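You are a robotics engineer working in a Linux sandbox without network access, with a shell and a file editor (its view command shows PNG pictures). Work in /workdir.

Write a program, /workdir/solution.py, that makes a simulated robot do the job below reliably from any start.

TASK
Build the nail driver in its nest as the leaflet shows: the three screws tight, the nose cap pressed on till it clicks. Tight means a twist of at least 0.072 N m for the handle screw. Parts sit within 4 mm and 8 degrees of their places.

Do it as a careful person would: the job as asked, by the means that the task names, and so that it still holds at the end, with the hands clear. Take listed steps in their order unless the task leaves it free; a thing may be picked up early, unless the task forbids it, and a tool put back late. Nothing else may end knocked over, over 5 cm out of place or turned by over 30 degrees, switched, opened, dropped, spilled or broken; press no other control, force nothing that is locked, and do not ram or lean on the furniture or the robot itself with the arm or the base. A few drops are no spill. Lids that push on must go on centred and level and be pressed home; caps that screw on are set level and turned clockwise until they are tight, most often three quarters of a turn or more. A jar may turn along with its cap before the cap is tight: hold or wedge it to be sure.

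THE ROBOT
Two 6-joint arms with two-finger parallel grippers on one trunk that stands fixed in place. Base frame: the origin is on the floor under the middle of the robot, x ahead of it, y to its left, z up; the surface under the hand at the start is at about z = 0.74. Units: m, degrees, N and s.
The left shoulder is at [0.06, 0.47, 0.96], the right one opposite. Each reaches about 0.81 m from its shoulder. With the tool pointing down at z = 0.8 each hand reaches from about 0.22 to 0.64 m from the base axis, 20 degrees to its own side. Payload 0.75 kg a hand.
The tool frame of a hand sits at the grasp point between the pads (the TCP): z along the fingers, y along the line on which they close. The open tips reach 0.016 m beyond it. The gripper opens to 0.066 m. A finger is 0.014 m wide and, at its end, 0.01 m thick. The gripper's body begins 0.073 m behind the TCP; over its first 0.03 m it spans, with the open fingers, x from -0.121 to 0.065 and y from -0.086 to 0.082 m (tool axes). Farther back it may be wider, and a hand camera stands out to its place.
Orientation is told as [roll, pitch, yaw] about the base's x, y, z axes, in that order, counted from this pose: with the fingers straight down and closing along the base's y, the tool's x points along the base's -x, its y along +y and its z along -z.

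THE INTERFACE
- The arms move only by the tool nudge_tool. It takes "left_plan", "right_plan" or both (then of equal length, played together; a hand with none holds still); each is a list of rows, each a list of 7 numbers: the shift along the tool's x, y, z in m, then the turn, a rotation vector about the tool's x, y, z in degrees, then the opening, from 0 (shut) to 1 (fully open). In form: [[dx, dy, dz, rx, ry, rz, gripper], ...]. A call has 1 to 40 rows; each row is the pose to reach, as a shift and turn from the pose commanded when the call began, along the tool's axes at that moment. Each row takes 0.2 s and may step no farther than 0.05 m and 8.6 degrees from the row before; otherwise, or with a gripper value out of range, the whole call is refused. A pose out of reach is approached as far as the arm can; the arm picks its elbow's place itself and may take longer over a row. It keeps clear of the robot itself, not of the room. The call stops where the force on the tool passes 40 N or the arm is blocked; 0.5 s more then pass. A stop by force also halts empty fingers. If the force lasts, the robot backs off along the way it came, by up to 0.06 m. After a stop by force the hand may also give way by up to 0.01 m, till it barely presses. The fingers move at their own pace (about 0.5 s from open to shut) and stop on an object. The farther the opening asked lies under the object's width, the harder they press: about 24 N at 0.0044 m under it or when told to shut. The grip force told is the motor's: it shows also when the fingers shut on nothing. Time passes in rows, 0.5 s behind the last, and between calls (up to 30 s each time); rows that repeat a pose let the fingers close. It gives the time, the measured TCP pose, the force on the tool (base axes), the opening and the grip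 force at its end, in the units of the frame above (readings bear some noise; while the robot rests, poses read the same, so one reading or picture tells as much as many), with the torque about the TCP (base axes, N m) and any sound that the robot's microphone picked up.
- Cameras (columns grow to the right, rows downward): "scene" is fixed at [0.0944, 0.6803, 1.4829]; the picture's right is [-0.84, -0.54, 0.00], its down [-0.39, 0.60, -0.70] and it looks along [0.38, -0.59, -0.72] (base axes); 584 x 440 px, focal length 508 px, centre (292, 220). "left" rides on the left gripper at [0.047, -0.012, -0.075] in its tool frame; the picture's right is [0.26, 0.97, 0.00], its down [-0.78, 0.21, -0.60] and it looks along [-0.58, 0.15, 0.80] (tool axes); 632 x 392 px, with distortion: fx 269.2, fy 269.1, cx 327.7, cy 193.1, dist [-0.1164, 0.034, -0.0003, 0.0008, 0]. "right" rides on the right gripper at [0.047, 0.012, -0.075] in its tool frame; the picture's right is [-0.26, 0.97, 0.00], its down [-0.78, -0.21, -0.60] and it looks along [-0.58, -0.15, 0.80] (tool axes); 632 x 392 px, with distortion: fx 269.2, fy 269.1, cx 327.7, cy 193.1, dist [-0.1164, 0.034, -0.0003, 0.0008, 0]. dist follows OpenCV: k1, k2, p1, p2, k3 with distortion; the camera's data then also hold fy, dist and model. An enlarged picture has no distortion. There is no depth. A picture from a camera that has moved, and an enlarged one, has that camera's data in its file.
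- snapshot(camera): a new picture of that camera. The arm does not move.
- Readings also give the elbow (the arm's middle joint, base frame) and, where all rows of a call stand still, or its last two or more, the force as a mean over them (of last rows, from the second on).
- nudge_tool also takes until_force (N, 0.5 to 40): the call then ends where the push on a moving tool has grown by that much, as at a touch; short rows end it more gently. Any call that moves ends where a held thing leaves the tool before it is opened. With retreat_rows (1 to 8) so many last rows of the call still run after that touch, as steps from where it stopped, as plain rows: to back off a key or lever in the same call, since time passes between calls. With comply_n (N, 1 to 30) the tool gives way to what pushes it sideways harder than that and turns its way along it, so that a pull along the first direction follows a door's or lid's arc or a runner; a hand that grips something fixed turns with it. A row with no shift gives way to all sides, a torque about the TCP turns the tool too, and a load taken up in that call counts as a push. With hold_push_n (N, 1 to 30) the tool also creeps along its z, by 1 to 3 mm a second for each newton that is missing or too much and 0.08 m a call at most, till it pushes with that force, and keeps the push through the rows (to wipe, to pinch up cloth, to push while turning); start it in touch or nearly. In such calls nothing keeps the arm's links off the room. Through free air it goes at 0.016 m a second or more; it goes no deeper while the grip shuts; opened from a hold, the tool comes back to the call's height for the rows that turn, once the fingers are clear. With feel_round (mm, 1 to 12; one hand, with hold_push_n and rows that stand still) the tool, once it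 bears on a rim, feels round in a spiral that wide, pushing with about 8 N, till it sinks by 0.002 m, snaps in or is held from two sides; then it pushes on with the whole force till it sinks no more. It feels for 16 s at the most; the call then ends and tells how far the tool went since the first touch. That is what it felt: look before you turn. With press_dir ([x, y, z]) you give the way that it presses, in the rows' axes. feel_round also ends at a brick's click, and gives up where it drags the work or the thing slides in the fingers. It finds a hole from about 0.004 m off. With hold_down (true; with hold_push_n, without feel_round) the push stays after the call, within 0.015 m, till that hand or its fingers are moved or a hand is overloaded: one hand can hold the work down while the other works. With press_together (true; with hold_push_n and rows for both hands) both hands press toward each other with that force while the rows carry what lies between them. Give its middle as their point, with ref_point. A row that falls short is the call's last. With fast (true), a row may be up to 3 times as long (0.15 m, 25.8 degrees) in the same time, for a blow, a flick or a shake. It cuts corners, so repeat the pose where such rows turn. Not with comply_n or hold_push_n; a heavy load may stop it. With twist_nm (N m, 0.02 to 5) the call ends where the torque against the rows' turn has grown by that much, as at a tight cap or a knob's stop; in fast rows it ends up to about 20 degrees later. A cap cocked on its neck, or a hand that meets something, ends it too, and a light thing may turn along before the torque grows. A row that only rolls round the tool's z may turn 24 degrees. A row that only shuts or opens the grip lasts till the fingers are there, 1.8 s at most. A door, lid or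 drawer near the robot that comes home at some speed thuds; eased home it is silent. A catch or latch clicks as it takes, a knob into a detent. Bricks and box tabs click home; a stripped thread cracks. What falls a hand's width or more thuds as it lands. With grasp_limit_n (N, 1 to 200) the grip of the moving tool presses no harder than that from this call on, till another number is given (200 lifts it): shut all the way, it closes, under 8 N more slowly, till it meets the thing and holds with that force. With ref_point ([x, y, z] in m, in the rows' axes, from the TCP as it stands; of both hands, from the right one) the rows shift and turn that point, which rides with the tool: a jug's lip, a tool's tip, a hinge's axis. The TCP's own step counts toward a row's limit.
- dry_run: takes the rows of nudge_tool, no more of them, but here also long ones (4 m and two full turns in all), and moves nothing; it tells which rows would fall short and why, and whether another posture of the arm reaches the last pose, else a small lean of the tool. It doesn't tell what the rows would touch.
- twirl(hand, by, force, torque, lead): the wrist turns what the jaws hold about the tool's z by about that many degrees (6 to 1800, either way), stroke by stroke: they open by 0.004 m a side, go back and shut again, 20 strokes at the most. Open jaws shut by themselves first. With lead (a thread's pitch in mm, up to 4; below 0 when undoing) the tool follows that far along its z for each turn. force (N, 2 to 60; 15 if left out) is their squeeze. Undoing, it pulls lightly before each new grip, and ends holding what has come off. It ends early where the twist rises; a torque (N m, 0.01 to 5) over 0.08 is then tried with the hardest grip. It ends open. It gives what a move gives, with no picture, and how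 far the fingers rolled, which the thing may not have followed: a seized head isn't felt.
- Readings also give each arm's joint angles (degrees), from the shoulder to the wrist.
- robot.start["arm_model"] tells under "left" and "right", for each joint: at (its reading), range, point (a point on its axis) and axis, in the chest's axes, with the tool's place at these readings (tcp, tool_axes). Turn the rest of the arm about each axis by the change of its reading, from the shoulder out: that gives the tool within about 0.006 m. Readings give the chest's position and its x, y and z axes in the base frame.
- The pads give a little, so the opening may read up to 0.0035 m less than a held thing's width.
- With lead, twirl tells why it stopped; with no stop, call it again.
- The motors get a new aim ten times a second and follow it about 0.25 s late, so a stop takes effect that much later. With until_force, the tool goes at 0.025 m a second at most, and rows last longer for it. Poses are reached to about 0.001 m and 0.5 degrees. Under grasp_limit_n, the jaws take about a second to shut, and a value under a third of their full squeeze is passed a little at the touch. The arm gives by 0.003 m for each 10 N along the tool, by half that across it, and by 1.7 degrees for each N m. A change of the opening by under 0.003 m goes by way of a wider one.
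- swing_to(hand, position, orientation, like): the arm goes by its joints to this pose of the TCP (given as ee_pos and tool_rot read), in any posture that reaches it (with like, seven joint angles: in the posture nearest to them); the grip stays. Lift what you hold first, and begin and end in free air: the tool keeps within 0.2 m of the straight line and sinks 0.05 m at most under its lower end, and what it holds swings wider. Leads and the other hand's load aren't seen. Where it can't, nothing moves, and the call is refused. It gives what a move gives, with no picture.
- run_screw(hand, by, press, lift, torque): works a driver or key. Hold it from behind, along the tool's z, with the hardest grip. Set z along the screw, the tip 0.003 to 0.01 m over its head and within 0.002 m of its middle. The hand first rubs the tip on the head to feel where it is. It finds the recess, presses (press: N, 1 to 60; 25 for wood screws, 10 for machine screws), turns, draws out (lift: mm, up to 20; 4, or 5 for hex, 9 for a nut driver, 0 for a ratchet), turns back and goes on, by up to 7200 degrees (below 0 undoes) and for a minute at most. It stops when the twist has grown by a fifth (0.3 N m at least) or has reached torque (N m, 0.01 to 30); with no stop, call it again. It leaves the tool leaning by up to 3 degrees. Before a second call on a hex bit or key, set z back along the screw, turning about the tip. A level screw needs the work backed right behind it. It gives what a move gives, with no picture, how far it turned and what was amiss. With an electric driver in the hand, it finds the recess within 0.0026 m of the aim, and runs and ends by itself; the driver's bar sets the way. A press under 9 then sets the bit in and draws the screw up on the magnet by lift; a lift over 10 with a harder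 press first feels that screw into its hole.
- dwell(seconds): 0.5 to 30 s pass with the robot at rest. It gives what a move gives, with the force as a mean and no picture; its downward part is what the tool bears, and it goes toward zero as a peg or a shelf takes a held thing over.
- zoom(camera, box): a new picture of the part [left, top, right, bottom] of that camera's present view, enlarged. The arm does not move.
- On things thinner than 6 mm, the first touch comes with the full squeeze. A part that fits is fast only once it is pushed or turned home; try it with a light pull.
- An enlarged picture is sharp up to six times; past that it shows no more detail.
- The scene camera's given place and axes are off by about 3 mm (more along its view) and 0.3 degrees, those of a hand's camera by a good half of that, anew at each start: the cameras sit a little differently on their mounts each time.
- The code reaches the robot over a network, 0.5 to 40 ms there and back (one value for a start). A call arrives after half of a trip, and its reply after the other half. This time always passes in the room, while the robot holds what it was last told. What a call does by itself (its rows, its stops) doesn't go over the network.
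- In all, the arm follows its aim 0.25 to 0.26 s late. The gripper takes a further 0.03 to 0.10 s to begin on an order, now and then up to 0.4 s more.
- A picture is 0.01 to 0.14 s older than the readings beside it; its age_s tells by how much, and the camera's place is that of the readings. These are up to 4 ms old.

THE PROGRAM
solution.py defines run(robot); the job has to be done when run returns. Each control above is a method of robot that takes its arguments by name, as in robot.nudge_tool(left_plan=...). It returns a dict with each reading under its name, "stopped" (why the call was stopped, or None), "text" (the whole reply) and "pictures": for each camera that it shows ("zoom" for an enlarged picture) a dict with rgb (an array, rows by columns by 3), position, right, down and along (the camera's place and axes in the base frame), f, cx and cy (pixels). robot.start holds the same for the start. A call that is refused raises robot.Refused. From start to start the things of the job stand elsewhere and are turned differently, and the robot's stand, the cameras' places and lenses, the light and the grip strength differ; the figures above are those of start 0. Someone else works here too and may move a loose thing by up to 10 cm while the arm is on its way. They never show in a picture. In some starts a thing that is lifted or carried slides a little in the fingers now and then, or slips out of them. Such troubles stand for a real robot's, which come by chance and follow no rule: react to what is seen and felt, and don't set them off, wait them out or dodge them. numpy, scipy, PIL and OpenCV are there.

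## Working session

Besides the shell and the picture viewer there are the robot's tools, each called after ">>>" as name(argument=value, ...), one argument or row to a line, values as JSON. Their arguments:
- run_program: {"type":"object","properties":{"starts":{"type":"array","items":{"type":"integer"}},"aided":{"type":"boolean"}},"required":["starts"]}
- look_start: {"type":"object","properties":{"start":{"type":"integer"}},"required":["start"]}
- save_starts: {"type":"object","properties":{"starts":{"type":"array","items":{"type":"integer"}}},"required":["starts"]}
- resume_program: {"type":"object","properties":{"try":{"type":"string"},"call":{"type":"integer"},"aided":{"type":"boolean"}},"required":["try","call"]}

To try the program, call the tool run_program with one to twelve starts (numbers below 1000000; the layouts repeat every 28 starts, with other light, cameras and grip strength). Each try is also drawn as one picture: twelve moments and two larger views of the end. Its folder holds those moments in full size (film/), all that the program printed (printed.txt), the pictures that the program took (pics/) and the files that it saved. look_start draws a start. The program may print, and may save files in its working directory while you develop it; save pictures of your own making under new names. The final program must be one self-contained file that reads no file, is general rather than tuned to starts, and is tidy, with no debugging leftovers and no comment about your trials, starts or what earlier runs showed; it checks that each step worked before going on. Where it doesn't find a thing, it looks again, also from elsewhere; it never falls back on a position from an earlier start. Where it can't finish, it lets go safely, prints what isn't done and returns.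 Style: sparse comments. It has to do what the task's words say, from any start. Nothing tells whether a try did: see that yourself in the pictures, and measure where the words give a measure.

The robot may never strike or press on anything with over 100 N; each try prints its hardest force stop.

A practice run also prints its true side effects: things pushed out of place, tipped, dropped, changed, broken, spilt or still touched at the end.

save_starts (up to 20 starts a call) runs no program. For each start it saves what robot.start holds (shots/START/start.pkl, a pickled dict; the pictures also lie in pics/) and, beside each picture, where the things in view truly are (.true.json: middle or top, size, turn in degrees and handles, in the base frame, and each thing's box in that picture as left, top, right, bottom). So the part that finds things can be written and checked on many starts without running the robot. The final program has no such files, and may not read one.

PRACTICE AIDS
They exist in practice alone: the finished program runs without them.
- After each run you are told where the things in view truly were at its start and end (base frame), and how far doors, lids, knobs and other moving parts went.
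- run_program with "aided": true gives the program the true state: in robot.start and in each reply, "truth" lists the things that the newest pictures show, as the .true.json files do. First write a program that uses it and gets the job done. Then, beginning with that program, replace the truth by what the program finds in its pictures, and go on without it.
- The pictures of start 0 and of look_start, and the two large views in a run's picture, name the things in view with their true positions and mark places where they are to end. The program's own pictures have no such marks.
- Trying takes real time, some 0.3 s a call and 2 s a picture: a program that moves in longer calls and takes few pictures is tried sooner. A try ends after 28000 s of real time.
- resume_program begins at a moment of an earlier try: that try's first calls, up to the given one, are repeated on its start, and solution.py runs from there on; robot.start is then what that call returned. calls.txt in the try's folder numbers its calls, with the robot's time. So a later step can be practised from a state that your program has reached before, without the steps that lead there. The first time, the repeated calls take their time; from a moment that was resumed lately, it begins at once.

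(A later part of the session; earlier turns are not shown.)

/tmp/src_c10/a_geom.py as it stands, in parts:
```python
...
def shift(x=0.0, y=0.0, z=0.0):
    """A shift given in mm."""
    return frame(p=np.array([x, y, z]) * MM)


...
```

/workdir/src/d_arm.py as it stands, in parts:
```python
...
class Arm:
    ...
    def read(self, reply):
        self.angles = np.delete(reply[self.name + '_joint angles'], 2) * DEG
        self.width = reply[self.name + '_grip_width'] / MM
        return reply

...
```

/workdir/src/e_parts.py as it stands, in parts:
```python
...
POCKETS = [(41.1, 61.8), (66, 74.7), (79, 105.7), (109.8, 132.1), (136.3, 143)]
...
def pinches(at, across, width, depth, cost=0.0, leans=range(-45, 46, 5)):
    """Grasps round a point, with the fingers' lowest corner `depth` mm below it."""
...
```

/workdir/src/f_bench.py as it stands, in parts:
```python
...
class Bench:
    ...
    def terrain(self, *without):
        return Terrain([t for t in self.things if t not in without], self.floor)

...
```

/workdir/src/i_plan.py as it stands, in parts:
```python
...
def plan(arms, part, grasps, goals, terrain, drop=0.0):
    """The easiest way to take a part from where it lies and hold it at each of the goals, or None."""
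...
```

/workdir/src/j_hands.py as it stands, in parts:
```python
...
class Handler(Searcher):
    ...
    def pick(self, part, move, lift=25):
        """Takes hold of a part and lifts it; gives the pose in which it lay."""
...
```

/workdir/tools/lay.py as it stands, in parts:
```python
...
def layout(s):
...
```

```bash
cd /workdir; cat src/k_driver.py src/e_parts.py; cat tools/feas.py tools/lay.py tools/harness.py tools/main_dev.py
```

```text
# ---------------------------------------------------------------- the screwdriver

class Driving(Handler):
    """Works the electric screwdriver, which runs while its bit is pressed down."""

    def peck(self, arm, recess, lead):
        """Sets the bit down toward a recess, aiming `lead` mm beside it; gives how many mm it ends from it."""
        tool = recess @ inv(arm.hold)
        arm.feel(shift(*lead, -2.5) @ tool, 0.003)
        log('peck', arm.miss(tool), lead, bit())
        return arm.miss(tool)

    def run_down(self, arm, seat, height, anchors):
        """Runs the screw down and lets the bit ratchet on it; tells whether the bit is still in the recess."""
        tool, aside = arm.pose, np.zeros(2)
        for force in [7] * int(1 + max(height, 0) / 1.4) + [9, 10, 11]:
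            reply = arm.push(frame(tool[:3, :3], np.r_[tool[:2, 3] + aside, arm.pose[2, 3] - 1.5 * MM]), -force * Z, 1.0)
            miss = (apply(tool, TIP * MM) - apply(arm.pose, TIP * MM))[:2]
            aside += 0.4 * miss * max(1 - MM / (norm(miss) + 1e-9), 0)
            log('press', force, miss / MM, arm.miss(tool), bit(), said(reply), reply[arm.name + '_moment'])
            if norm(miss) > 9 * MM or reply['stopped']:
                return False
        tip = (inv(seat) @ self.locate(arm, anchors) @ arm.pose @ arm.hold)[:3, 3] / MM
        log('tip', tip, *DEV['held'])
        return norm(tip[:2]) < 3.5

    def tighten(self, arm, screw, spin):
        half = self.halves[0]
        seat, anchors = half.pose @ screw.home @ spin, [self.nest, half]
        tools = [raised(seat, h) @ inv(arm.hold) for h in (22, 2, 50)]
        self.travel(arm, tools[0])
        with self.watching(arm, seat[:3, 3] + np.outer((11, 20, 92, 122), Z * MM), tools):
            height, lead, drives = RESTING, np.zeros(2), 0
            for attempt in range(14):
                slack = min(0.15 * attempt, 1)
                recess = shift(*self.random.normal(size=2) * slack) @ raised(seat, height + RECESS)
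                back = self.align(arm, raised(recess, 6.5), anchors, inv(self.locate(arm, anchors)), 1.1)
                log('aim', self.watcher and self.watcher.name, apply(inv(back) @ arm.pose @ arm.hold, np.zeros(3)) / MM - seat[:3, 3] / MM, bit())
                miss = self.peck(arm, back @ recess, lead)
                lead = np.clip(lead + 0.6 * miss[:2], -2.5, 2.5)
                engaged = norm(miss[:2]) < 2.2 + slack and -2 - slack < miss[2] < 2.8 + slack
                driven = engaged and self.run_down(arm, seat, height, anchors)
                arm.go(raised(arm.pose, 12))
                if engaged or attempt > 2:
                    seen = self.rise(self.glance(self.watcher or arm, screw), screw)
                    height = (0 if driven else height) if seen is None else np.clip(seen, 0, RESTING + attempt / 2)
                    screw.pose, drives = raised(half.pose @ screw.home, height), drives + driven
                    if driven and (height < 1.5 or drives > 1 + bool(self.watcher)):
                        screw.tight = True
                        return
        raise Failed('a screw would not tighten')

    def put_back(self, arm):
        """Feels for the hole in the block with the bit, and lowers the screwdriver into it."""
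        home = self.rack.pose
        self.travel(arm, raised(home, 75) @ inv(arm.hold))
        for attempt in range(30):
            if attempt % 8 == 0:
                self.locate(arm, doubt=0.5)
            aside = rot(Z * 2.4 * attempt) @ X * 1.3 * np.sqrt(attempt) * MM
            tool = frame(p=aside) @ home @ inv(arm.hold)
            arm.go(raised(tool, 68), 1.2)
            arm.feel(raised(tool, 54))
            log('put back', arm.miss(raised(tool, 60)), *DEV['held'], bit())
            if arm.miss(raised(tool, 60))[2] > 2.5:
                arm.feel(raised(arm.pose, (home[2, 3] - (arm.pose @ arm.hold)[2, 3]) / MM), 0.006)
                log('put back', arm.miss(tool), bit())
                return self.release(arm, home, 9)
        raise Failed('the screwdriver would not go back into its block')

    def drive(self):
        driver, half = self.driver, self.halves[0]
        screws = [screw for screw in self.screws if not screw.tight]
        move = plan(self.arms, driver, driver.grasps, [raised(half.pose @ s.home, 9) for s in screws], self.terrain(driver), 1)
        if move is None:
            raise Failed('the screwdriver is out of reach')
        self.rack.pose = self.pick(driver, move, 85)
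        for screw, place in zip(screws, move.places):
            self.tighten(move.arm, screw, place.spin)
        self.put_back(move.arm)
        return True

# ---------------------------------------------------------------- the things
# The nest's frame: x from the handle's rear to its nose, z up from the plate, the grip toward -y.

HALF = 17
HOLES = [(9.3, -6), (132.1, -28), (25.3, -93.8)]
PEGS = [(9.3, 10), (117, -28)]
PINS = [(-5.4, 0), (30, 25.4), (120, 25.4), (155.4, 14.5), (155.4, -14.5), (85, -25.4), (3.6, -86), (46.4, -86)]
BOLTS = [(85, -105.5), (186.4, -105.5), (186.4, -51.5)]
POCKETS = [(41.1, 61.8), (66, 74.7), (79, 105.7), (109.8, 132.1), (136.3, 143)]
NEST = Shape([block((-17, 202.7), (-121.9, 36.1), (-1.2, -0.9), GREY), block((186.5, 199), (-15.5, 15.5), (0, 13))]
             + [lathe([(0, 4.8), (7, 4.8), (11.3, 2.9)], DARK, Z, (x, y, 0)) for x, y in PINS]
             + [lathe([(0, 7), (4, 7)], None, Z, (x, y, 0)) for x, y in BOLTS], surfaces=1)
BOARD = Shape([block((-120, 120), (-56, 56), (0, 8), ANY)]
              + [block((x - 5, x + 5), (14, 41), (8, 18)) for x in (-100, -24)]
              + [block((x - a, x + a), (y - b, y + b), (8, 10.4)) for x, y, a, b in (
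                  (-83, -32, 22, 10), (-4, -32, 18, 10), (51, -32, 7, 11), (96, -32, 6, 8), (87, 27.5, 17, 11))], surfaces=1)
SOCKETS = [(-48, 0), (-8, 0), (32, 0)]
STAND = Shape([block((-74.7, 74.7), (-24, 24), (0, 21), ANY)], [Rim(circle((*at, 21.5), 3), look=DARK) for at in SOCKETS])
RACK = Shape([block((-38, 38), (-34.5, 126.5), (-6, 60), ANY),
              lathe([(86, 12), (169, 15), (175, 14), (183, 10)], GOLD, Z, (0, 90, 0))])
LEAFLET = Shape([Solid([(x, y, z) for x, z in ((-1, 0), (154, 280), (200, 0)) for y in (-210, 210)])],
                [Rim([(45, 210, 85), (0, 210, 5), (0, -210, 5), (45, -210, 85)], (-.87, 0, .5), GREY, False)])


def shell(height, bevels):
    return [slab(xs, ys, (0, height), radii, bevels, RED) for xs, ys, radii in (
        ((0, 149.7), (-19.9, 19.9), (5.5, 4.5, 4.5, 5.5)), ((9, 41), (-104.7, 0), (7.3, 7.3, 0, 0)),
        ((109.7, 140.7), (-36.8, 0), (6.2, 6.2, 0, 0)))]


def pegged_half():
    sides = [[(18.2, 0), (18.2, 11.2), (32.9, 11.2), (32.9, 9.2), (41.1, 9.2)]]
    sides += [[(a, 9.2), (a, 16.8), (b, 16.8), (b, 9.2)] for a, b in POCKETS]
    lines = [np.array(line)[::-s] * (1, s) for line in sides for s in (1, -1)]
    slot = np.array([(41, 10.4), (37.9, 10.4), (37.9, 16.8), (29.1, 16.8), (29.1, 4.8), (12, 4.8)])
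    lines.append(np.vstack([slot, slot[::-1] * (1, -1)]) + (0, -39.9))
    lines.append([(12.2, -83.6), (37.9, -83.6), (37.9, -59.9), (12.2, -59.9), (12.2, -83.6)])
    rims = [Rim(level(line, HALF), look=DARK, closed=False) for line in lines]
    rims += [Rim(circle((*at, HALF), 2.7), look=DARK) for at in HOLES]
    pegs = [lathe([(HALF, 2.4), (HALF + 5, 2)], None, Z, (*at, 0)) for at in PEGS]
    return Shape(shell(HALF, (3, 0)) + pegs, rims)


CLOSED = Shape(shell(2 * HALF, (3, 3)), [Rim(circle((*at, 2 * HALF), 3.1), look=DARK) for at in HOLES])
HEAD = Shape([lathe([(0, 4.4), (2.6, 4.4), (4, 3.5)], METAL, Z)], [Rim(circle((0, 0, 4), 2.9))])
RESTING, RECESS = 4.6, 2.0


def rod(look, *steps):
    """A turned part from (start, end, radius) steps."""
    return Shape([lathe([(a, r - 0.7), (a + 0.7, r), (b - 0.7, r), (b, r - 0.7)], look) for a, b, r in steps])


# A grasp's skew is how the part turns as the fingers shut on it.
STRAIGHT = np.eye(4)
Grasp = namedtuple('Grasp', 'pose width cost skew', defaults=[STRAIGHT])


def pinches(at, across, width, depth, cost=0.0, leans=range(-45, 46, 5)):
    """Grasps round a point, with the fingers' lowest corner `depth` mm below it."""
    grasps = []
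    for y, lean in itertools.product((across, -across), leans):
        R = rot(y * lean * DEG) @ np.c_[np.cross(Z, y), y, -Z]
        slope = -R[2, 0]
        along = np.clip(7 * slope, -3.5, 3.5)
        p = at - R @ (TIP + along * X) - Z * (depth - slope * (5 * np.sign(slope) - along))
        grasps.append(Grasp(frame(R, p * MM), width, cost))
    return grasps


class Thing:
    """Something on the table; its pose is None while unknown."""

    def __init__(self, name, shape):
        self.name, self.shape, self.pose = name, shape, None
        self.relief = None, []

    @property
    def middle(self):
        return apply(self.pose, self.shape.middle)


class Part(Thing):
    """A loose part. It belongs at `home`, gets there by `route` (mm along the nest and up) and may fall `drop` mm.

    It looks alike when turned about `axis`, if it has one.
    """

    def __init__(self, name, shape, home, grasps, route, drop=1.0, axis=None, weight=0.0, cradle=None):
        super().__init__(name, shape)
        self.home, self.grasps, self.route, self.drop = shift(*home), grasps, route, drop
        self.axis, self.weight, self.cradle, self.spares = axis, weight, cradle, list(grasps)
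        self.spins = self.plays = np.array([np.eye(4)] if axis is None else [turn(axis, a) for a in range(0, 360, 5)])
        self.points, self.lead = shape.cloud(6), shape.middle
        self.fitted, self.cradled, self.sought, self.trail = False, cradle is not None, False, None
        self.look = next((s.look for s in shape.solids if s.look), DARK)
        self.rests, self.room, self.sway, self.tight = [(np.eye(4), range(0, 360, 12))], (-3.5, 3.5), 4, False
        self.slack, self.rubs = (3, (1.5, 2.5, 3.5)) if axis is None else (4.5, ())


def make_parts():
    def half(name, shape, z):
        grasps = pinches((58, 0, HALF), Y, 40, 10) + pinches((70, 0, HALF), Y, 40, 10, 0.1)
        grasps += pinches((98, 0, HALF), Y, 40, 10, 0.6) + pinches((25, -66, HALF), X, 32, 10, 1.5)
        grasps += pinches((125, -8.5, HALF), Y, 57, 10, 3) + pinches((25, -98, HALF), X, 32, 10, 3)
        part = Part(name, shape, (0, 0, z), grasps, [(0, 16), (0, 0)], weight=0.7)
        part.slack = 1.3
        for a in (-24, -12, 12, 24):
            skew = shift(64) @ turn(Z, a) @ shift(-64)
            part.spares += [g._replace(skew=skew) for g in pinches((64, 0, HALF), Y, 40, 10, 1 + abs(a) / 24)]
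        return part

    def round_part(name, shape, home, width, holds, route, drop, cradle, weight=0.0):
        grasps = sum((pinches((x, 0, 0), Y, width, depth, cost) for x, depth, cost in holds), [])
        return Part(name, shape, (*home, HALF), grasps, route, drop, X, weight, shift(*cradle))

    drilled = Shape(shell(HALF, (0, 3)), [Rim(circle((*at, HALF), 3.1), look=DARK) for at in HOLES])
    buffer = Shape([lathe([(-7, 9.8), (-5.8, 11), (5.8, 11), (7, 9.8)], METAL)])
    tee = [(11.1, 9.6), (-5.7, 9.6), (-5.7, 15.5), (-11.8, 15.5)]
    button = Shape([slab((-12, -5.5), (-15.7, 15.7), (-7, 7), [0.8] * 4, (0.5, 0.5), BLACK),
                    slab((-8, 11.3), (-9.8, 9.8), (-7, 7), [0.8] * 4, (0.5, 0.5), BLACK)],
                   [Rim([(x, s * y, s * 7) for x, y in tee + [(x, -y) for x, y in tee[::-1]]], s * Z, BLACK) for s in (1, -1)])
    screw = Shape([lathe([(-24.9, 1.7), (-24.1, 2.3), (0, 2.3)], CHROME, Z), Solid(HEAD.corners / MM, CHROME)], HEAD.rims)
    cap = Shape([lathe([(-17, 10.7), (-16.7, 11), (15.7, 11), (17, 9.7)], CHROME)],
                [Rim(circle((x, 0, 0), r, X), s * X, CHROME) for x, r, s in ((-17, 8.5, -1), (-8.2, 11, -1), (-9.2, 11, 1), (17, 4.5, 1))])
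    cross = np.vstack([apply(turn(Z, a), [(5.1, -1.2, 220), (5.1, 1.2, 220), (1.2, 1.2, 220)]) for a in (0, 90, 180, 270)])
    pads = [Rim([(s * 20.7, s * y, z) for y, z in ((-12.9, 126), (12.9, 126), (12.9, 190), (-12.9, 190))], s * X, PAD)
            for s in (1, -1)]
    driver = Shape([slab((-20.7, 20.7), (-20.7, 20.7), (112.3, 220), [6.4] * 4, (5.6, 5.6), GREEN),
                    block((-3.6, 3.6), (-30.5, -10), (98.5, 105.5), RED), block((-3.6, 3.6), (10, 21), (98.5, 105.5)),
                    lathe([(86, 7), (94, 14.2), (112.3, 14.2)], DARK, Z), lathe([(0, 1), (7, 3), (86, 3.4)], None, Z)],
                   [Rim(cross, look=LIGHT), *pads])
    screw_grasps = pinches((0, 0, 1), Y, 9, 4, 0, range(-45, 1, 5))
    screw_grasps += [Grasp(turn(Y, -90) @ g.pose, 9, 1.0) for g in pinches((1, 0, 0), Y, 9, 3, 0, (30, 35, 40)) if g.pose[0, 2] < 0]
    parts = [
        half('pegged half', pegged_half(), 0),
        round_part('tube', rod(METAL, (-67.5, 24, 8.5), (-55.7, -50.1, 12.9), (0, 67.5, 6.8)), (192.5, 0), 17,
               [(-18, 5, 0), (-12, 5, 0.1), (0, 5, 0.5), (14, 5, 1)], [(0, 14), (0, 0)], 2, (-37.5, 27.5, 22), 1.3),
        round_part('buffer', buffer, (25.5, 0), 22, [(0, 2, 0)], [(2, 13), (2, 7), (-1, 7), (-0.5, 2)], 6.5, (51, -32, 19)),
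        round_part('ram', rod(GOLD, (-26.5, 17.4, 8.75), (0, 26.5, 3.8)), (97, 0), 17.5,
               [(-6, 3, 0), (-11, 3, 0.6), (-1, 3, 0.6)], [(-3.5, 12), (-3.5, 0)], 6, (-78, -32, 17), 0.9),
        round_part('ram spring', Coil(36.4, 7.8, 1, 7), (51.3, 0), 18,
               [(-2, 3, 0), (-8, 3, 0.5), (4, 3, 0.5)], [(0, 21), (0, 0)], 6, (-4, -32, 17)),
        round_part('button spring', Coil(16, 3.95, 0.55, 6), (20.8, -39.9), 9, [(0, 1, 0)], [(2, 10), (2, 3.5)], 5, (96, -32, 12.5)),
        Part('button', button, (42.8, -39.9, HALF),
             pinches((5, 0, 7), Y, 20, 6) + pinches((3, 0, 7), Y, 20, 5, 0.2) + pinches((-9, 0, 7), Y, 32, 5, 0.6),
             [(7, 15), (7, 8.5), (0, 8.5), (0, 0)], 2),
        half('drilled half', drilled, HALF),
        *[Part('screw', screw, (*at, 2 * HALF), screw_grasps, [(0, 28), (0, 21.5), (0, 11)], 12, Z) for at in HOLES],
        round_part('cap', cap, (254, 0), 22, [(4, 4, 0), (0, 4, 0.3)], [(31, 0), (16, 0)], 0, (87, 27.5, 19)),
        Part('driver', driver, (0, 0, 0), pinches((0, 0, 142), Y, 41, 4, 0, (60, 65, 70)), [], weight=2.5),
    ]
    cap = parts[-2]
    cap.lead, cap.slack, cap.rubs, cap.sway, cap.room, cap.look = -17 * MM * X, 3, (1.5, 2.5, 3.5), 1.2, (-3, 19), METAL
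    for part in parts[2], parts[4], parts[5]:
        part.plays = np.concatenate([part.spins, turn(Z, 180) @ part.spins])
    for part, length in (parts[2], 14), (parts[3], 53), (cap, 34):
        part.spares += pinches((0, 0, 0), X, length, 3, 1, [0])
    parts[2].rests += [(turn(Y, 90), [0])]
    cap.rests += [(turn(Y, a), [0]) for a in (90, -90)]
    parts[7].route = [(0, 16), (0, 7), (0, 0)]
    parts[3].room, parts[4].room, parts[5].room = (-9, 13), (-4, 13), (-3.5, 7)
    parts[6].spares += pinches((-0.3, 0, 7), X, 23.3, 8, 0.3)
    parts[-1].plays, parts[-1].lead = parts[-3].spins, np.zeros(3)
    for part in parts:
        if part.name == 'screw':
            part.lead, part.slack = -25 * MM * Z, 3
            part.rests = [(np.eye(4), [0]), (turn(Y, 85.5), range(0, 360, 20))]
    return parts
import sys
exec(open('/workdir/tools/lay.py').read())
for s in map(int,sys.argv[1:]):
    B,T=layout(s);out=[];H=B.nest.pose
    for p in B.screws: p.pose=None
    def pl(p,goal,grasps=None,drop=None):
        m=plan(B.arms,p,grasps or p.grasps,[goal],B.terrain(p),p.drop if drop is None else drop)
        out.append('%s:%s'%(p.name.replace(' spring','S').replace(' half',''),'NONE' if m is None else '%s%.1f/%.1f'%(m.arm.name[0],m.cost,m.places[0].lift)));p.pose=goal;p.cradled=False
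    for p in B.parts[:8]+[B.cap]:
        pl(p,H@p.home@shift(p.route[-1][0]+4*(p is B.spring)))
        if p is B.ram: pl(p,H@p.home@shift(8),p.slides,1.5)
        if p is B.spring: pl(B.ram,H@B.ram.home,B.ram.slides,1.5)
    print(s,*out,flush=True)
exec(open('/workdir/tools/sdev.py').read())
NAMES={'pegged half':'pegged handle half','drilled half':'drilled handle half','button':'release button','screw':'handle screw'}
def nestof(s):
    T=truth(s)
    if 'screw stand' in T:
        c=T['screw stand'][0]['centre'];return flat(c[0]+.1,c[1]+.35,.746,-np.pi/2)
    p=pickle.load(open(f'/workdir/shots/{s}/start.pkl','rb'))['pictures']['scene'];v=View(p,campose(p));best=[]
    for x in (.362,.412,.462):
        for y in np.arange(-.035,.166,.05):
            N=flat(x,y,.746,-np.pi/2);best.append((v.track(NEST,[N],unsure(v,N,4,.4),10)[2],x,y))
    b=max(best);return flat(b[1],b[2],.746,-np.pi/2)
def layout(s):
    T=truth(s)
    for k in LOGS:
        if k%28==s: T={**T,**load(k)[1]}
    B=Bench(Stub());B.nest.pose=nestof(s);B.floor=TABLE+.04;B.edge=B.nest.pose[0,3]-.168
    if 'works board' in T:
        t=T['works board'][0];B.board.pose=flat(*t['centre'][:2],TABLE,t['yaw']*DEG)
    if 'electric cross screwdriver' in T:
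        t=T['electric cross screwdriver'][0];B.rack.pose=B.part('driver').pose=flat(*t['centre'][:2],TABLE+.006,t['yaw']*DEG)
    B.leaflet.pose=flat(B.nest.middle[0]+.27,B.nest.middle[1],TABLE,0)
    B.stand.pose=flat(B.nest.pose[0,3]-.1,B.nest.pose[1,3]-.35,TABLE,-np.pi/2)
    k=0
    for p in B.parts:
        if p.cradled: p.pose=None if B.board.pose is None else B.board.pose@p.cradle
        elif p.name=='screw':
            L=T.get('handle screw',[])
            if k<len(L):
                t=L[k];p.pose=placed(p.shape,t['centre'][:2],max(TABLE,t['foot_top_z'][0]),turn(Z,t['yaw'])@turn(Y,85.5 if t['tilt']>45 else 0))
            k+=1
        elif p.name in NAMES and NAMES[p.name] in T: p.pose=truepose(T[NAMES[p.name]][0],p.name)
    return B,T

# ---- development harness
import pickle, os, time, traceback
np.set_printoptions(precision=2,suppress=True,linewidth=200)
U6=np.r_[[MM]*3,[DEG]*3]
class Abort(Exception): pass
class Counted:
    def __init__(s,r): s.r,s.n,s.start,s.truth,s.t=r,0,r.start,[],0;s.Refused=r.Refused;s.wait={};s.stops=0;s.start={**pickle.load(open('/workdir/shots/0/start.pkl','rb')),**r.start}
    def __getattr__(s,name):
        f=getattr(s.r,name)
        def g(**k):
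            t=time.time();out=f(**k);s.n+=1;s.wait[name]=s.wait.get(name,0)+time.time()-t;s.stops+='force' in str(out.get('stopped'));s.t=out.get('time',s.t);s.last=out
            if out.get('truth') and out.get('pictures'): s.truth=out['truth']
            if s.stops==DEV.get('most',8) or s.n==1050: s.stops+=1;raise Abort()
            return out
        return g
DEV=dict(robot=None,view=None,im=None,k=0,t0=time.time(),out=None)
def log(*a):
    if DEV['out'] is None: DEV['out']=open('log.txt','w')
    print('%d %.0fs'%(DEV['robot'].n if DEV['robot'] else 0,time.time()-DEV['t0']),*a,file=DEV['out'],flush=True)
def show(view,thing,pose,share):
    if not hasattr(view,'dev'):
        view.dev=D={};D['k']=0;DEV['i']=DEV.get('i',0)+1;D['name']='v%04d_%03d'%(DEV['robot'].n,DEV['i'])
        D['im']=np.clip(view.rgb*float(min(2.2,110/np.median(view.rgb[...,0]))),0,255).astype(np.uint8)
        D['rec']=dict(rgb=cv2.imencode('.png',view.rgb,[cv2.IMWRITE_PNG_COMPRESSION,1])[1],f=view.f,centre=view.centre,pose=view.pose,fits=[],
            blockers=[(next((t.name for t in DEV['B'].things if t.shape is s),99. if s is PALM else float(abs(s.solids[0].corners[:,1]).min()*2000-.2)),view.pose@inv(b)) for s,b,_,_ in view.blockers])
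    D=view.dev;im=D['im'];col=[(0,255,0),(0,255,255),(255,255,0),(255,0,255)][D['k']%4];D['k']+=1
    for p in view.edges(thing.shape,inv(view.pose)@pose,4)[1]: im[int(round(p[1])),int(round(p[0]))]=col
    cv2.putText(im,'%s %.2f'%(thing.name,share),(3,14+14*D['k']),0,.45,col,1)
    cv2.imwrite(D['name']+'.jpg',im[...,::-1],[cv2.IMWRITE_JPEG_QUALITY,92]);D['rec']['fits'].append((thing.name,pose,share));pickle.dump(D['rec'],open(D['name']+'.pkl','wb'))
def checkpoint(B,name):
    st=dict(things=[{k:v for k,v in t.__dict__.items() if k in('pose','fitted','cradled','state','home','tight')} for t in B.things],
      arms=[{k:(B.things.index(v) if k=='held' and v else v) for k,v in a.__dict__.items() if k!='robot'} for a in B.arms],
      B={k:v for k,v in B.__dict__.items() if k in('floor','edge','random','memo')},active=B.active and B.active.name,n=B.robot.n)
    pickle.dump(st,open('state_%s.pkl'%name,'wb'));log('CHECKPOINT',name,'cpu %.0f'%time.process_time(),{k:int(v) for k,v in B.robot.wait.items()})
def restore(B,f):
    st=pickle.load(open(f,'rb'))
    for t,d in zip(B.things,st['things']): t.__dict__.update(d)
    for a,d in zip(B.arms,st['arms']):
        a.__dict__.update(d)
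        if d['held'] is not None: a.held=B.things[d['held']]
    B.__dict__.update(st['B']);B.active=st['active'] and getattr(B,st['active']);B.robot.n=st['n']
    if B.parts[7].fitted: B.close_up()
def begin(robot,cls):
    DEV['robot']=robot=Counted(robot);DEV['t0']=time.time();DEV['B']=B=cls(robot);return B
def tr(part):
    name={'pegged half':'pegged','drilled half':'drilled','ram':'brass','button':'release','screw':'handle screw','driver':'electric','tube':'nail tube'}.get(part.name,part.name)
    return [(t['centre'],t.get('tilt'),t.get('yaw')) for t in DEV['robot'].truth if name in t['name'] and 'centre' in t]
TN={'pegged half':'pegged','drilled half':'drilled','ram':'brass','button':'release','screw':'handle screw','driver':'electric','tube':'nail tube'}
def halfframe():
    B=DEV['B']
    for t in DEV['robot'].truth:
        if 'pegged' in t['name'] and B.parts[0].fitted: DEV['H']=flat(*t['centre'],t['yaw']*DEG)@shift(-74.85,42.4,-11)
    return DEV.get('H',B.nest.pose)
def off(part):
    H=halfframe();L=[t for t in DEV['robot'].truth if TN.get(part.name,part.name) in t['name'] and 'tilt' in t]
    if not L: return 'T-'
    want=apply(part.home,part.shape.middle if part.name!='pegged half' else np.array([74.85,-42.4,11])*MM)
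    t=min(L,key=lambda t:norm(apply(inv(H),t['centre'])-want))
    return 'T%s t%s y%s'%(((apply(inv(H),t['centre'])-want)/MM).round(0).astype(int).tolist(),t['tilt'],t['yaw'])
def bit():
    B=DEV['B']
    if not B.robot.start.get('truth') and not DEV['robot'].truth: return ''
    DEV['robot'].zoom(camera='right',box=[0,0,632,392]);T=DEV['robot'].truth
    sh=[t for t in T if 'shaft' in t['name']];S=[t for t in T if t['name']=='handle screw']
    if not sh: return 'B-'
    sh=sh[0];p=np.array(sh['pivot'])
    if not S: return 'B%s'%(p/MM)
    s=min(S,key=lambda t:norm(t['centre']-p))
    return 'B%s z%.0f sz%.0f ax%s turn %.0f yaw %.0f'%(((p-s['centre'])[:2]/MM).round(0),p[2]/MM-780,s['centre'][2]/MM-769.5,sh['axis'][:2],sh['now'],s['yaw'])
def said(r): return [l for l in r['text'].split('\n') if not l.startswith(('left','right','chest','time'))],r['right_ft_force']
def final():
    B=DEV['B']
    for p in B.parts[:12]:
        log('FINAL',p.name,off(p))
def run(robot):
    cv2.setNumThreads(1)
    B=begin(robot,Builder)
    import re
    k=int(re.search(r'start(\d+)',os.getcwd())[1])
    DEV['short']=k in SHORT
    DEV['inner']=k in INNER
    try: B.build()
    except Abort: log('ABORT');return
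    except Exception: log(traceback.format_exc())
    try: B.leave()
    except Exception: log(traceback.format_exc())
    log('UNDONE',B.undone());print('UNDONE',B.undone()[:2]);checkpoint(B,'end')
    try: final()
    except Exception: log(traceback.format_exc())
SHORT=()
INNER=()
```

```bash
cd /workdir; cat > tools/feas.py <<'EOF'
import sys
exec(open('/workdir/tools/lay.py').read())
for s in map(int,sys.argv[1:]):
    B,T=layout(s);out=[];H=B.nest.pose
    for p in B.screws: p.pose=None
    def pl(p,goal,grasps=None,drop=None):
        m=plan(B.arms,p,grasps or p.grasps,[goal],B.terrain(p),p.drop if drop is None else drop)
        out.append('%s:%s'%(p.name.replace(' spring','S').replace(' half',''),'NONE' if m is None else '%s%.1f/%.1f/%.1f'%(m.arm.name[0],m.cost,m.pick.lift,m.places[0].lift)));p.pose=goal;p.cradled=False
    def slide(at,x):
        ram=B.ram;d=np.clip(x-at,-10.5,10.5);spot=np.mean(POCKETS[2])-97-at-d/2
        pl(ram,H@ram.home@shift(x),pinches((spot,0,0),Y,17.5,-1.5,leans=range(-30,31,5)),1.5)
    for p in B.parts[:8]+[B.cap]:
        pl(p,H@p.home@shift(p.route[-1][0]+3*(p is B.spring)))
        if p is B.ram: slide(-3.5,6.5)
        if p is B.spring: slide(6.5,-1)
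    print(s,*out,flush=True)
EOF
cat tools/dev.py | head -30; (time python tools/feas.py 0 1 2 3 4 5 6 7 8 9 10 11 12 13 > /tmp/fa.txt 2>&1 &  python tools/feas.py 14 15 16 17 18 19 20 21 22 23 24 25 26 27 > /tmp/fb.txt 2>&1; wait); cat /tmp/fa.txt /tmp/fb.txt
```

```text
import sys,time,pickle,glob; sys.path.insert(0,'/workdir/tools'); sys.path.insert(0,'/workdir/src')
from viz import save,grid,ortho
from scipy.spatial import cKDTree
for f in sorted(glob.glob('/workdir/src/[a-y]_*.py')): exec(compile(open(f).read(),f,'exec'))
np.set_printoptions(precision=2,suppress=True,linewidth=200)
U6=np.r_[[MM]*3,[DEG]*3]
def draw(v,shape,pose,col=(0,255,0),im=None,gain=None,gap=3):
    if im is None:
        gain=gain or min(2.5,130/np.median(v.rgb[...,0]))
        im=np.clip(v.rgb*float(gain),0,255).astype(np.uint8)
    _,uv,n,_=v.edges(shape,inv(v.pose)@pose,gap)
    for p in uv: im[int(round(p[1])),int(round(p[0]))]=col
    return im
def campose(p): return frame(Rotation.from_matrix(np.array([p['right'],p['down'],p['along']]).T).as_matrix(),p['position'])
def bundle(make,par,items,rounds=6,sig=2.0,wide=(4,2),fixed=()):
    """items: [view,pose,prior pose,cov,*args]; refines dict par of make(par,*args)"""
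    keys=[k for k in par if k not in fixed];par=dict(par);p0=np.array([par[k] for k in keys],float)
    for w in np.geomspace(*wide,rounds):
        A=np.eye(len(keys))/sig**2;b=(p0-[par[k] for k in keys])/sig**2;gs=[];cache={}
        for it in items:
            v,T,prior,cov=it[:4];a=tuple(it[4:])
            if a not in cache: cache[a]=[make(par,*a)]+[make({**par,k:par[k]+.05},*a) for k in keys]
            S=cache[a][0]
            T,_,g=v.fit(S,prior,cov,w,T);it[1]=T;gs.append(g);C=inv(v.pose)@T
            P,uv,n,looks=v.edges(S,C)
            if len(P)<8: continue
            off=np.arange(-w-1,w+1.01,.25);s=v.strength(uv,n,looks,off)
            k=np.argmax(np.sqrt(np.maximum(s,0))*np.exp(-(off/w/1.5)**2)*(s>=np.roll(s,1,1))*(s>np.roll(s,-1,1)),1);miss=off[k]
            wt=np.clip((s[np.arange(len(k)),k]-.02)/.08,0,1)/(1+(miss/(.5*w))**2)**2/2
            seen=apply(C,P);sl=np.c_[n,-np.sum(n*seen[:,:2],1)/seen[:,2]]*v.f/seen[:,2:]@C[:3,:3];J=np.c_[sl,np.cross(P,sl)]
0 pegged:l0.0/0.0/0.0 tube:r0.7/0.0/0.0 buffer:r2.9/0.0/4.4 ram:r1.7/0.0/4.0 ram:l0.1/0.0/0.0 ramS:r2.2/0.0/4.0 ram:l0.0/0.0/0.0 buttonS:r1.9/0.0/2.0 button:l0.4/0.0/0.0 drilled:l0.0/0.0/0.0 cap:r0.0/0.0/0.0
1 pegged:l1.9/0.0/0.0 tube:r0.2/0.0/0.0 buffer:r1.4/0.0/3.0 ram:r1.1/0.0/4.0 ram:r0.0/0.0/0.0 ramS:r1.2/0.0/4.0 ram:r0.0/0.0/0.0 buttonS:r0.8/0.0/2.0 button:l0.7/0.0/0.0 drilled:l2.0/0.0/0.0 cap:r0.0/0.0/0.0
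2 pegged:l0.8/0.0/0.0 tube:r0.0/0.0/0.0 buffer:r0.9/0.0/3.0 ram:r1.0/0.0/4.0 ram:r0.0/0.0/0.0 ramS:r1.0/0.0/4.0 ram:r0.0/0.0/0.0 buttonS:r0.6/0.0/2.0 button:l0.2/0.0/0.0 drilled:l1.5/0.0/0.0 cap:r0.0/0.0/0.0
3 pegged:l0.4/0.0/0.0 tube:r1.2/0.0/0.0 buffer:r2.3/0.0/4.4 ram:r2.1/0.0/4.0 ram:r0.4/0.0/0.0 ramS:r2.0/0.0/5.2 ram:r0.4/0.0/0.0 buttonS:r1.5/0.0/2.0 button:r3.8/0.0/0.0 drilled:l2.3/0.0/0.0 cap:r0.0/0.0/0.0
4 pegged:l0.2/0.0/0.0 tube:r0.4/0.0/0.0 buffer:r1.4/0.0/3.0 ram:r1.2/0.0/4.0 ram:r0.0/0.0/0.0 ramS:r1.4/0.0/4.0 ram:r0.0/0.0/0.0 buttonS:r1.0/0.0/2.0 button:l0.0/0.0/0.0 drilled:l1.5/0.0/0.0 cap:r0.0/0.0/0.0
Traceback (most recent call last):
  File "/workdir/tools/feas.py", line 13, in <module>
    pl(p,H@p.home@shift(p.route[-1][0]+3*(p is B.spring)))
    ~~^^^^^^^^^^^^^^^^^^^^^^^^^^^^^^^^^^^^^^^^^^^^^^^^^^^^
  File "/workdir/tools/feas.py", line 7, in pl
    m=plan(B.arms,p,grasps or p.grasps,[goal],B.terrain(p),p.drop if drop is None else drop)
  File "/workdir/src/i_plan.py", line 50, in plan
    for least, arm, grasp in ranked(arms, part, grasps, part.pose, goals):
                             ~~~~~~^^^^^^^^^^^^^^^^^^^^^^^^^^^^^^^^^^^^^^
  File "/workdir/src/i_plan.py", line 41, in ranked
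    least = estimates(arm, grasps, pose, part.spins, True)
  File "/workdir/src/i_plan.py", line 34, in estimates
    return arm.strain((pose @ spins)[:, None] @ tools).min(axis=0)
                       ~~~~~^~~~~~~
ValueError: matmul: Input operand 0 does not have enough dimensions (has 0, gufunc core with signature (n?,k),(k,m?)->(n?,m?) requires 1)
Traceback (most recent call last):
  File "/workdir/tools/feas.py", line 13, in <module>
    pl(p,H@p.home@shift(p.route[-1][0]+3*(p is B.spring)))
    ~~^^^^^^^^^^^^^^^^^^^^^^^^^^^^^^^^^^^^^^^^^^^^^^^^^^^^
  File "/workdir/tools/feas.py", line 7, in pl
    m=plan(B.arms,p,grasps or p.grasps,[goal],B.terrain(p),p.drop if drop is None else drop)
  File "/workdir/src/i_plan.py", line 50, in plan
    for least, arm, grasp in ranked(arms, part, grasps, part.pose, goals):
                             ~~~~~~^^^^^^^^^^^^^^^^^^^^^^^^^^^^^^^^^^^^^^
  File "/workdir/src/i_plan.py", line 41, in ranked
    least = estimates(arm, grasps, pose, part.spins, True)
  File "/workdir/src/i_plan.py", line 34, in estimates
    return arm.strain((pose @ spins)[:, None] @ tools).min(axis=0)
                       ~~~~~^~~~~~~
ValueError: matmul: Input operand 0 does not have enough dimensions (has 0, gufunc core with signature (n?,k),(k,m?)->(n?,m?) requires 1)
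real	0m48.126s
user	0m44.271s
sys	0m0.817s
```

```bash
cd /workdir; cat src/f_bench.py
```

```text
# ---------------------------------------------------------------- the bench

MAP_CORNER, MAP_SIZE = np.array([0.0, -0.8]), np.array([1000, 1600])
WIDENINGS, CEILING = (1, 3, 21), 1.3
SIGHT = unit(np.array([-0.4, 0, 0.92]))
Shot = namedtuple('Shot', 'arm angles width picture')


def raised(T, mm, way=Z):
    return frame(p=way * mm * MM) @ T


def unsure(view, pose, move, tilt):
    """The covariance of a pose, as it seems from a camera whose own is known to so many mm and degrees."""
    return carried(inv(view.pose) @ pose, spread(move, tilt))


def loose(shape, pose, move, spin):
    """The covariance of the pose of a thing that may have slid by so many mm and turned by so many degrees."""
    return carried(frame(p=-apply(pose, shape.middle)) @ pose, spread([move, move, 0.2], [0.2, 0.2, spin]))


def turned(shape, pose, angles):
    middle = apply(pose, shape.middle)
    return [flat(*middle, a * DEG) @ frame(p=-middle) @ pose for a in angles]


def rested(shape, pose, seen):
    """The pose, slid and turned about the upright to where the shape was seen."""
    a, b = apply(pose, shape.middle), apply(seen, shape.middle)
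    return flat(b[0], b[1], a[2], heading(seen @ inv(pose))) @ frame(p=-a) @ pose


def relief(thing):
    """The thing's heights on a grid of 1 mm: the grid's window, and the heights in it at each widening."""
    if thing.relief[0] is not thing.pose:
        corners = (apply(thing.pose, thing.shape.corners)[:, :2] - MAP_CORNER) / MM
        low = np.clip(np.int32(corners.min(axis=0)) - 11, 0, MAP_SIZE - 1)
        high = np.clip(np.int32(corners.max(axis=0)) + 13, 1, MAP_SIZE)
        window = slice(low[0], high[0]), slice(low[1], high[1])
        xy = np.moveaxis(np.mgrid[window], 0, -1) * MM + MAP_CORNER
        heights = np.max([s.top(thing.pose, xy) for s in thing.shape.solids], axis=0)
        thing.relief = thing.pose, (window, [cv2.dilate(np.float32(heights), np.ones((n, n))) for n in WIDENINGS])
    return thing.relief[1]


class Terrain:
    """How high things stand over the table, as they are and widened for safety."""

    def __init__(self, things, floor):
        self.floor = floor
        self.exact, self.near, self.wide = maps = np.full((3, *MAP_SIZE), TABLE, np.float32)
        maps[:, :160, 570:1030] = np.linspace(4, TABLE, 160)[:, None]
        for (rows, columns), heights in (relief(t) for t in things if t.pose is not None):
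            maps[:, rows, columns] = np.maximum(maps[:, rows, columns], heights)

    @staticmethod
    def at(heights, P):
        cells = np.clip(np.int32((P[..., :2] - MAP_CORNER) / MM + 0.5), 0, MAP_SIZE - 1)
        return heights[cells[..., 0], cells[..., 1]]

    def sunk(self, heights, T, points):
        """How many mm the points must rise to be clear."""
        P = apply(T, points)
        return (self.at(heights, P) - P[:, 2]).max() / MM

    def finger_lift(self, T, width, heights=None):
        points = FINGER_POINTS + np.sign(FINGER_POINTS[:, 1:2]) * Y * width / 2 * MM
        return self.sunk(self.near if heights is None else heights, T, points)

    def body_lift(self, arm, T, heights=None):
        heights = self.wide if heights is None else heights
        return max(self.sunk(heights, T, PALM_POINTS) + 3, self.sunk(heights, arm.forearm(T), FOREARM_POINTS) + 10)

    def flight_lift(self, arm, T, opening=None):
        """How far the hand, with what it holds, must rise to move about freely."""
        width = opening or (arm.width if arm.held else arm.opening)
        lifts = [self.body_lift(arm, T) + 8, self.finger_lift(T, width, self.wide) + 12,
                 (self.floor - apply(T, TIP * MM)[2]) / MM + 8]
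        if arm.held:
            lifts += [self.sunk(self.wide, T @ arm.hold, arm.held.points) + 12,
                      (self.floor - apply(T @ arm.hold, arm.held.points)[:, 2].min()) / MM + 4]
        return max(lifts)


class Bench:
    """Both arms and all that is known of the table."""

    def __init__(self, robot):
        self.robot = robot
        self.arms = self.left, self.right = Arm(robot, 'left'), Arm(robot, 'right')
        self.nest, self.board, self.stand = Thing('nest', NEST), Thing('board', BOARD), Thing('screw stand', STAND)
        self.rack, self.leaflet = Thing('screwdriver block', RACK), Thing('leaflet', LEAFLET)
        self.parts = make_parts()
        self.halves, self.screws = [self.parts[0], self.parts[7]], self.parts[8:11]
        self.ram, self.spring, self.cap, self.driver = self.parts[3:5] + self.parts[11:]
        self.things = [self.nest, self.board, self.stand, self.rack, self.leaflet, *self.parts]
        self.shots, self.sightings = [], []
        self.active, self.watcher, self.floor, self.edge = None, None, 1.01, 0.0
        self.random = np.random.default_rng(0)

    def part(self, name):
        return next(t for t in self.things if t.name == name)

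    def terrain(self, *without):
        return Terrain([t for t in self.things if t not in without], self.floor)

    def on_table(self, xy):
        """Whether places lie on this station's part of the table."""
        if self.nest.pose is None:
            return xy[..., 0] > self.edge
        return (xy[..., 0] > self.edge + 0.006) & (abs(xy[..., 1] - self.nest.middle[1] + 0.035) < 0.47)

    def other(self, arm):
        return self.left if arm is self.right else self.right

    def hop(self, arm, start, goal, terrain):
        """A path up, over and down between two poses, no higher than it must be; empty if there is none."""
        ups = np.maximum([terrain.flight_lift(arm, T) for T in (start, goal)], 0)
        for _ in range(8):
            a, b = raised(start, ups[0]), raised(goal, ups[1])
            if max(a[2, 3], b[2, 3]) > CEILING:
                break
            path = arm.sweep(b, a)
            poses = [arm.forward(q) for q in path]
            lifts = [terrain.flight_lift(arm, T) for T in poses]
            if max(lifts) < 2:
                rise = arm.straight(a, 0.025, start) + [arm.inverse(a)] if ups[0] > 2 else []
                return rise + path + (path[-1:] * 2 + arm.straight(goal, 0.02, b) if ups[1] > 2 else [])
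            worst = poses[np.argmax(lifts)][2, 3] + max(lifts) * MM
            ups = np.maximum(ups, (worst - np.array([start[2, 3], goal[2, 3]])) / MM + 2)
        return []

    def way(self, arm, goal):
        """A free path to a pose, if need be by way of another one high up."""
        terrain, start = self.terrain(), arm.pose
        path = self.hop(arm, start, goal, terrain)
        for _ in range(60):
            if path:
                return path
            place = np.array([0.38, -arm.side * 0.3, 1.1]) + self.random.normal(size=3) * (0.05, 0.1, 0.02)
            via = frame(rot(Z * self.random.uniform(-np.pi, np.pi)) @ DOWN, place)
            if arm.reaches(via, 5):
                legs = self.hop(arm, start, via, terrain), self.hop(arm, via, goal, terrain)
                path = all(legs) and legs[0] + legs[1]
        raise Blocked('no free way for the %s arm' % arm.name)

    def travel(self, arm, goal, opening=None):
        """Takes a hand to a pose; its opening changes only once the fingers are clear."""
        if self.active not in (None, arm):
            self.park(self.active)
        self.active = arm
        if opening is not None and opening != arm.opening:
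            terrain = self.terrain()
            lift = terrain.finger_lift(arm.pose, arm.width, terrain.wide)
            if lift > 0:
                arm.go(raised(arm.pose, lift + 12))
            arm.opening = opening
        for _ in range(4):
            arm.follow(self.way(arm, goal))
            if norm(arm.miss(goal)) < 25:
                return
            log('BLOCKED', arm.name, arm.miss(goal), '%.3f' % arm.stretch(goal))
            arm.go(raised(arm.pose, 20))
        raise Blocked('the %s arm is blocked' % arm.name)

    def park(self, arm):
        self.active = arm
        self.travel(arm, frame(DOWN, (0.3, -arm.side * 0.5, 1.1)))
        self.active = None

    def outlooks(self, arm, point, distance, count, lean):
        """Hand poses, drawn at random, from which the camera looks at a point."""
        leans = Rotation.from_rotvec(self.random.normal(size=(count, 3)) * (lean, lean, 0))
        turns = Rotation.from_rotvec(np.outer(self.random.uniform(-np.pi, np.pi, count), Z))
        poses = np.tile(np.eye(4), (count, 1, 1))
        poses[:, :3, :3] = R = (leans * turns).as_matrix() @ DOWN
        poses[:, :3, 3] = point - R @ (SIGHT * distance + arm.mount[:3, 3])
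        return poses, R @ SIGHT, arm.strain(poses) - np.sum(R * arm.pose[:3, :3], axis=(1, 2)) / 4

    def vantage(self, arm, point, distance, choice=400):
        """A free pose from which the hand's camera looks down at a point; less choice gives more variety."""
        terrain = self.terrain()
        for _ in range(12):
            poses, sights, cost = self.outlooks(arm, point, distance, choice, 0.35)
            for k in np.argsort(cost + 20 * sights[:, 2])[:np.isfinite(cost).sum()]:
                if arm.reaches(poses[k], 12) and terrain.flight_lift(arm, poses[k], SPAN) < 0:
                    return poses[k]
            distance *= 1.05
        return None

    def side_path(self, worker, points, tools, across):
        """A path for the free hand to where it sees the points from the side, with the worker at these poses."""
        arm, terrain, point = self.other(worker), self.terrain(), points.mean(axis=0)
        taken = cKDTree(np.vstack([worker.body(T) for T in tools]))
        own = unit(point - (tools[0] @ worker.mount)[:3, 3])
        blockers = [(shape, inv(tools[0])) for shape in (PALM, fingers(worker.width))]
        blockers += [(t.shape, inv(t.pose)) for t in self.things if t.pose is not None]
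        draws = [(d, *self.outlooks(arm, point, d, 500, 0.55)) for d in (0.18, 0.21, 0.25, 0.3)]
        poses = np.vstack([draw[1] for draw in draws])
        cost = np.concatenate([strain / 3 + 4 * (sights @ own) ** 2 + ((sights[:, 2] + 0.5) / 0.2) ** 2 + 20 * d
                               + 8 * (sights @ across) ** 2 for d, _, sights, strain in draws])

        def apart(T):
            return taken.query(arm.body(T), distance_upper_bound=0.04)[0].min() > 0.035

        def in_sight(T):
            eye = apply(T, arm.mount[:3, 3])
            return not (OPEN.hides(arm.mount[:3, 3], apply(inv(T), points), 6 * MM).any()
                        or any(shape.hides(apply(back, eye), apply(back, points), MM).any() for shape, back in blockers))

        for T in poses[np.argsort(cost)[:min(np.isfinite(cost).sum(), 400)]]:
            if arm.reaches(T, 10) and in_sight(T) and apart(T) and terrain.flight_lift(arm, T, SPAN) < 0:
                path = self.way(arm, T)
                if all(apart(arm.forward(q)) for q in path):
                    return path
        return None

    @contextmanager
    def watching(self, worker, points, tools, across=np.zeros(3)):
        """Has the free hand watch the points for a while."""
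        arm, path = self.other(worker), self.side_path(worker, points, tools, across)
        home, arm.opening = arm.joints, SPAN
        if path:
            arm.follow(path)
            self.watcher = arm
        try:
            yield
        finally:
            self.watcher = None
            for _ in range(3 if path else 0):
                if not arm.follow(path[np.argmin(norm(path - arm.joints, axis=1))::-1] + [home])['stopped']:
                    break

    def shot(self, arm, points=None, margin=20):
        """A picture from a hand, enlarged round the points (with a margin in mm) if any are given."""
        camera = arm.pose @ arm.mount
        box = np.array([130, 0, 530, 248])
        if points is not None:
            P = apply(inv(camera), points)
            depth = max(np.median(P[:, 2]), 0.06)
            uv = P[:, :2] / np.maximum(P[:, 2:], 0.02)
            r2 = np.minimum(np.sum(uv ** 2, axis=1, keepdims=True), 2)
            uv = np.clip(269 * uv * (1 - 0.116 * r2 + 0.034 * r2 ** 2) + (328, 193), 0, (632, 392))
            share = ((np.ptp(uv, axis=0) + 2 * margin * MM * 269 / depth) / (632, 392)).max()
            half = np.array([316, 196]) * np.clip(max(share, 0.05 / depth), 0.17, 0.9)
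            middle = np.clip((uv.min(axis=0) + uv.max(axis=0)) / 2, half, (632, 392) - half)
            box = np.r_[middle - half, middle + half]
        return Shot(arm, arm.angles, arm.width, arm.picture(box))

    def view(self, arm, points, margin):
        return self.recall(self.shot(arm, points, margin))

    def recall(self, shot):
        """The view that a shot gives, with all that is known by now."""
        arm = shot.arm
        hand = arm.forward(shot.angles + arm.offsets)
        blockers = [(fingers(shot.width), hand)] + [(t.shape, t.pose) for t in self.things if t.pose is not None]
        blockers += [(a.held.shape, a.pose @ a.hold) for a in self.arms if a.held]
        if arm is self.watcher:
            worker = self.other(arm)
            blockers += [(fingers(worker.width), worker.pose), (PALM, worker.pose)]
        return View(shot.picture, hand @ arm.mount, blockers)

    def find_fingers(self, arm, shots):
        """Corrects the camera's place on the hand by the open fingers, which alone stay sharp in the mean of the shots."""
        shots = [shot for shot in shots if shot.arm is arm]
        mean = np.uint8(np.mean([shot.picture['rgb'] for shot in shots], axis=0))
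        view, shape = View({**shots[0].picture, 'rgb': mean}, arm.mount), fingers(np.median([shot.width for shot in shots]))
        cov = carried(inv(arm.mount), spread([2, 2, 4], 0.17))
        fits = [view.fit(shape, np.eye(4), cov, 6, view.search(shape, [shift(z=z)], 30)[1]) for z in range(-9, 10, 3)]
        T, _, share = max(fits, key=lambda fit: fit[2])
        log('fingers', arm.name, np.array([f[2] for f in fits]), untwist(T)[:3] / MM)
        if share > 0.6:
            arm.mount = inv(T) @ arm.mount

    def sight_nest(self, shot):
        """Looks for the nest in a shot, and calibrates on it if it shows well."""
        view, pose = self.recall(shot), self.nest.pose
        known = sum(s[0] is shot.arm for s in self.sightings)
        cov = unsure(view, pose, 10, 3)
        seen = view.track(NEST, turned(NEST, pose, range(-12, 13, 6) if known < 3 else [0]), cov, 50 if known < 3 else 20)[0]
        seen, cov, share = view.fit(NEST, pose, cov, 4, seen)
        if share > 0.75:
            seen = inv(view.pose) @ seen
            weight = inv(np.linalg.cholesky(2 * cov + carried(seen, spread(0.6, 0.12))))
            self.sightings.append((shot.arm, shot.angles, seen, weight))
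            self.calibrate()

    def calibrate(self):
        """Fits the joints' offsets and the nest's place to all sightings."""
        def place(x):
            return flat(*x[12:14], TABLE + PLATE, x[14])

        def misses(x):
            out = [x[:12] / np.tile([1.5, 1, 1, 3, 2, 4], 2) / DEG]
            for arm, angles, seen, weight in self.sightings:
                offsets = x[:6] if arm is self.left else x[6:12]
                miss = weight @ untwist(inv(arm.forward(angles + offsets) @ arm.mount @ seen) @ place(x))
                out.append(miss / (1 + miss @ miss / 30) ** 0.25)
            return np.concatenate(out)

        start = np.r_[self.left.offsets, self.right.offsets, self.nest.pose[:2, 3], heading(self.nest.pose)]
        x = least_squares(misses, start, x_scale=0.01, ftol=1e-3).x
        self.left.offsets, self.right.offsets, self.nest.pose = x[:6], x[6:12], place(x)
```

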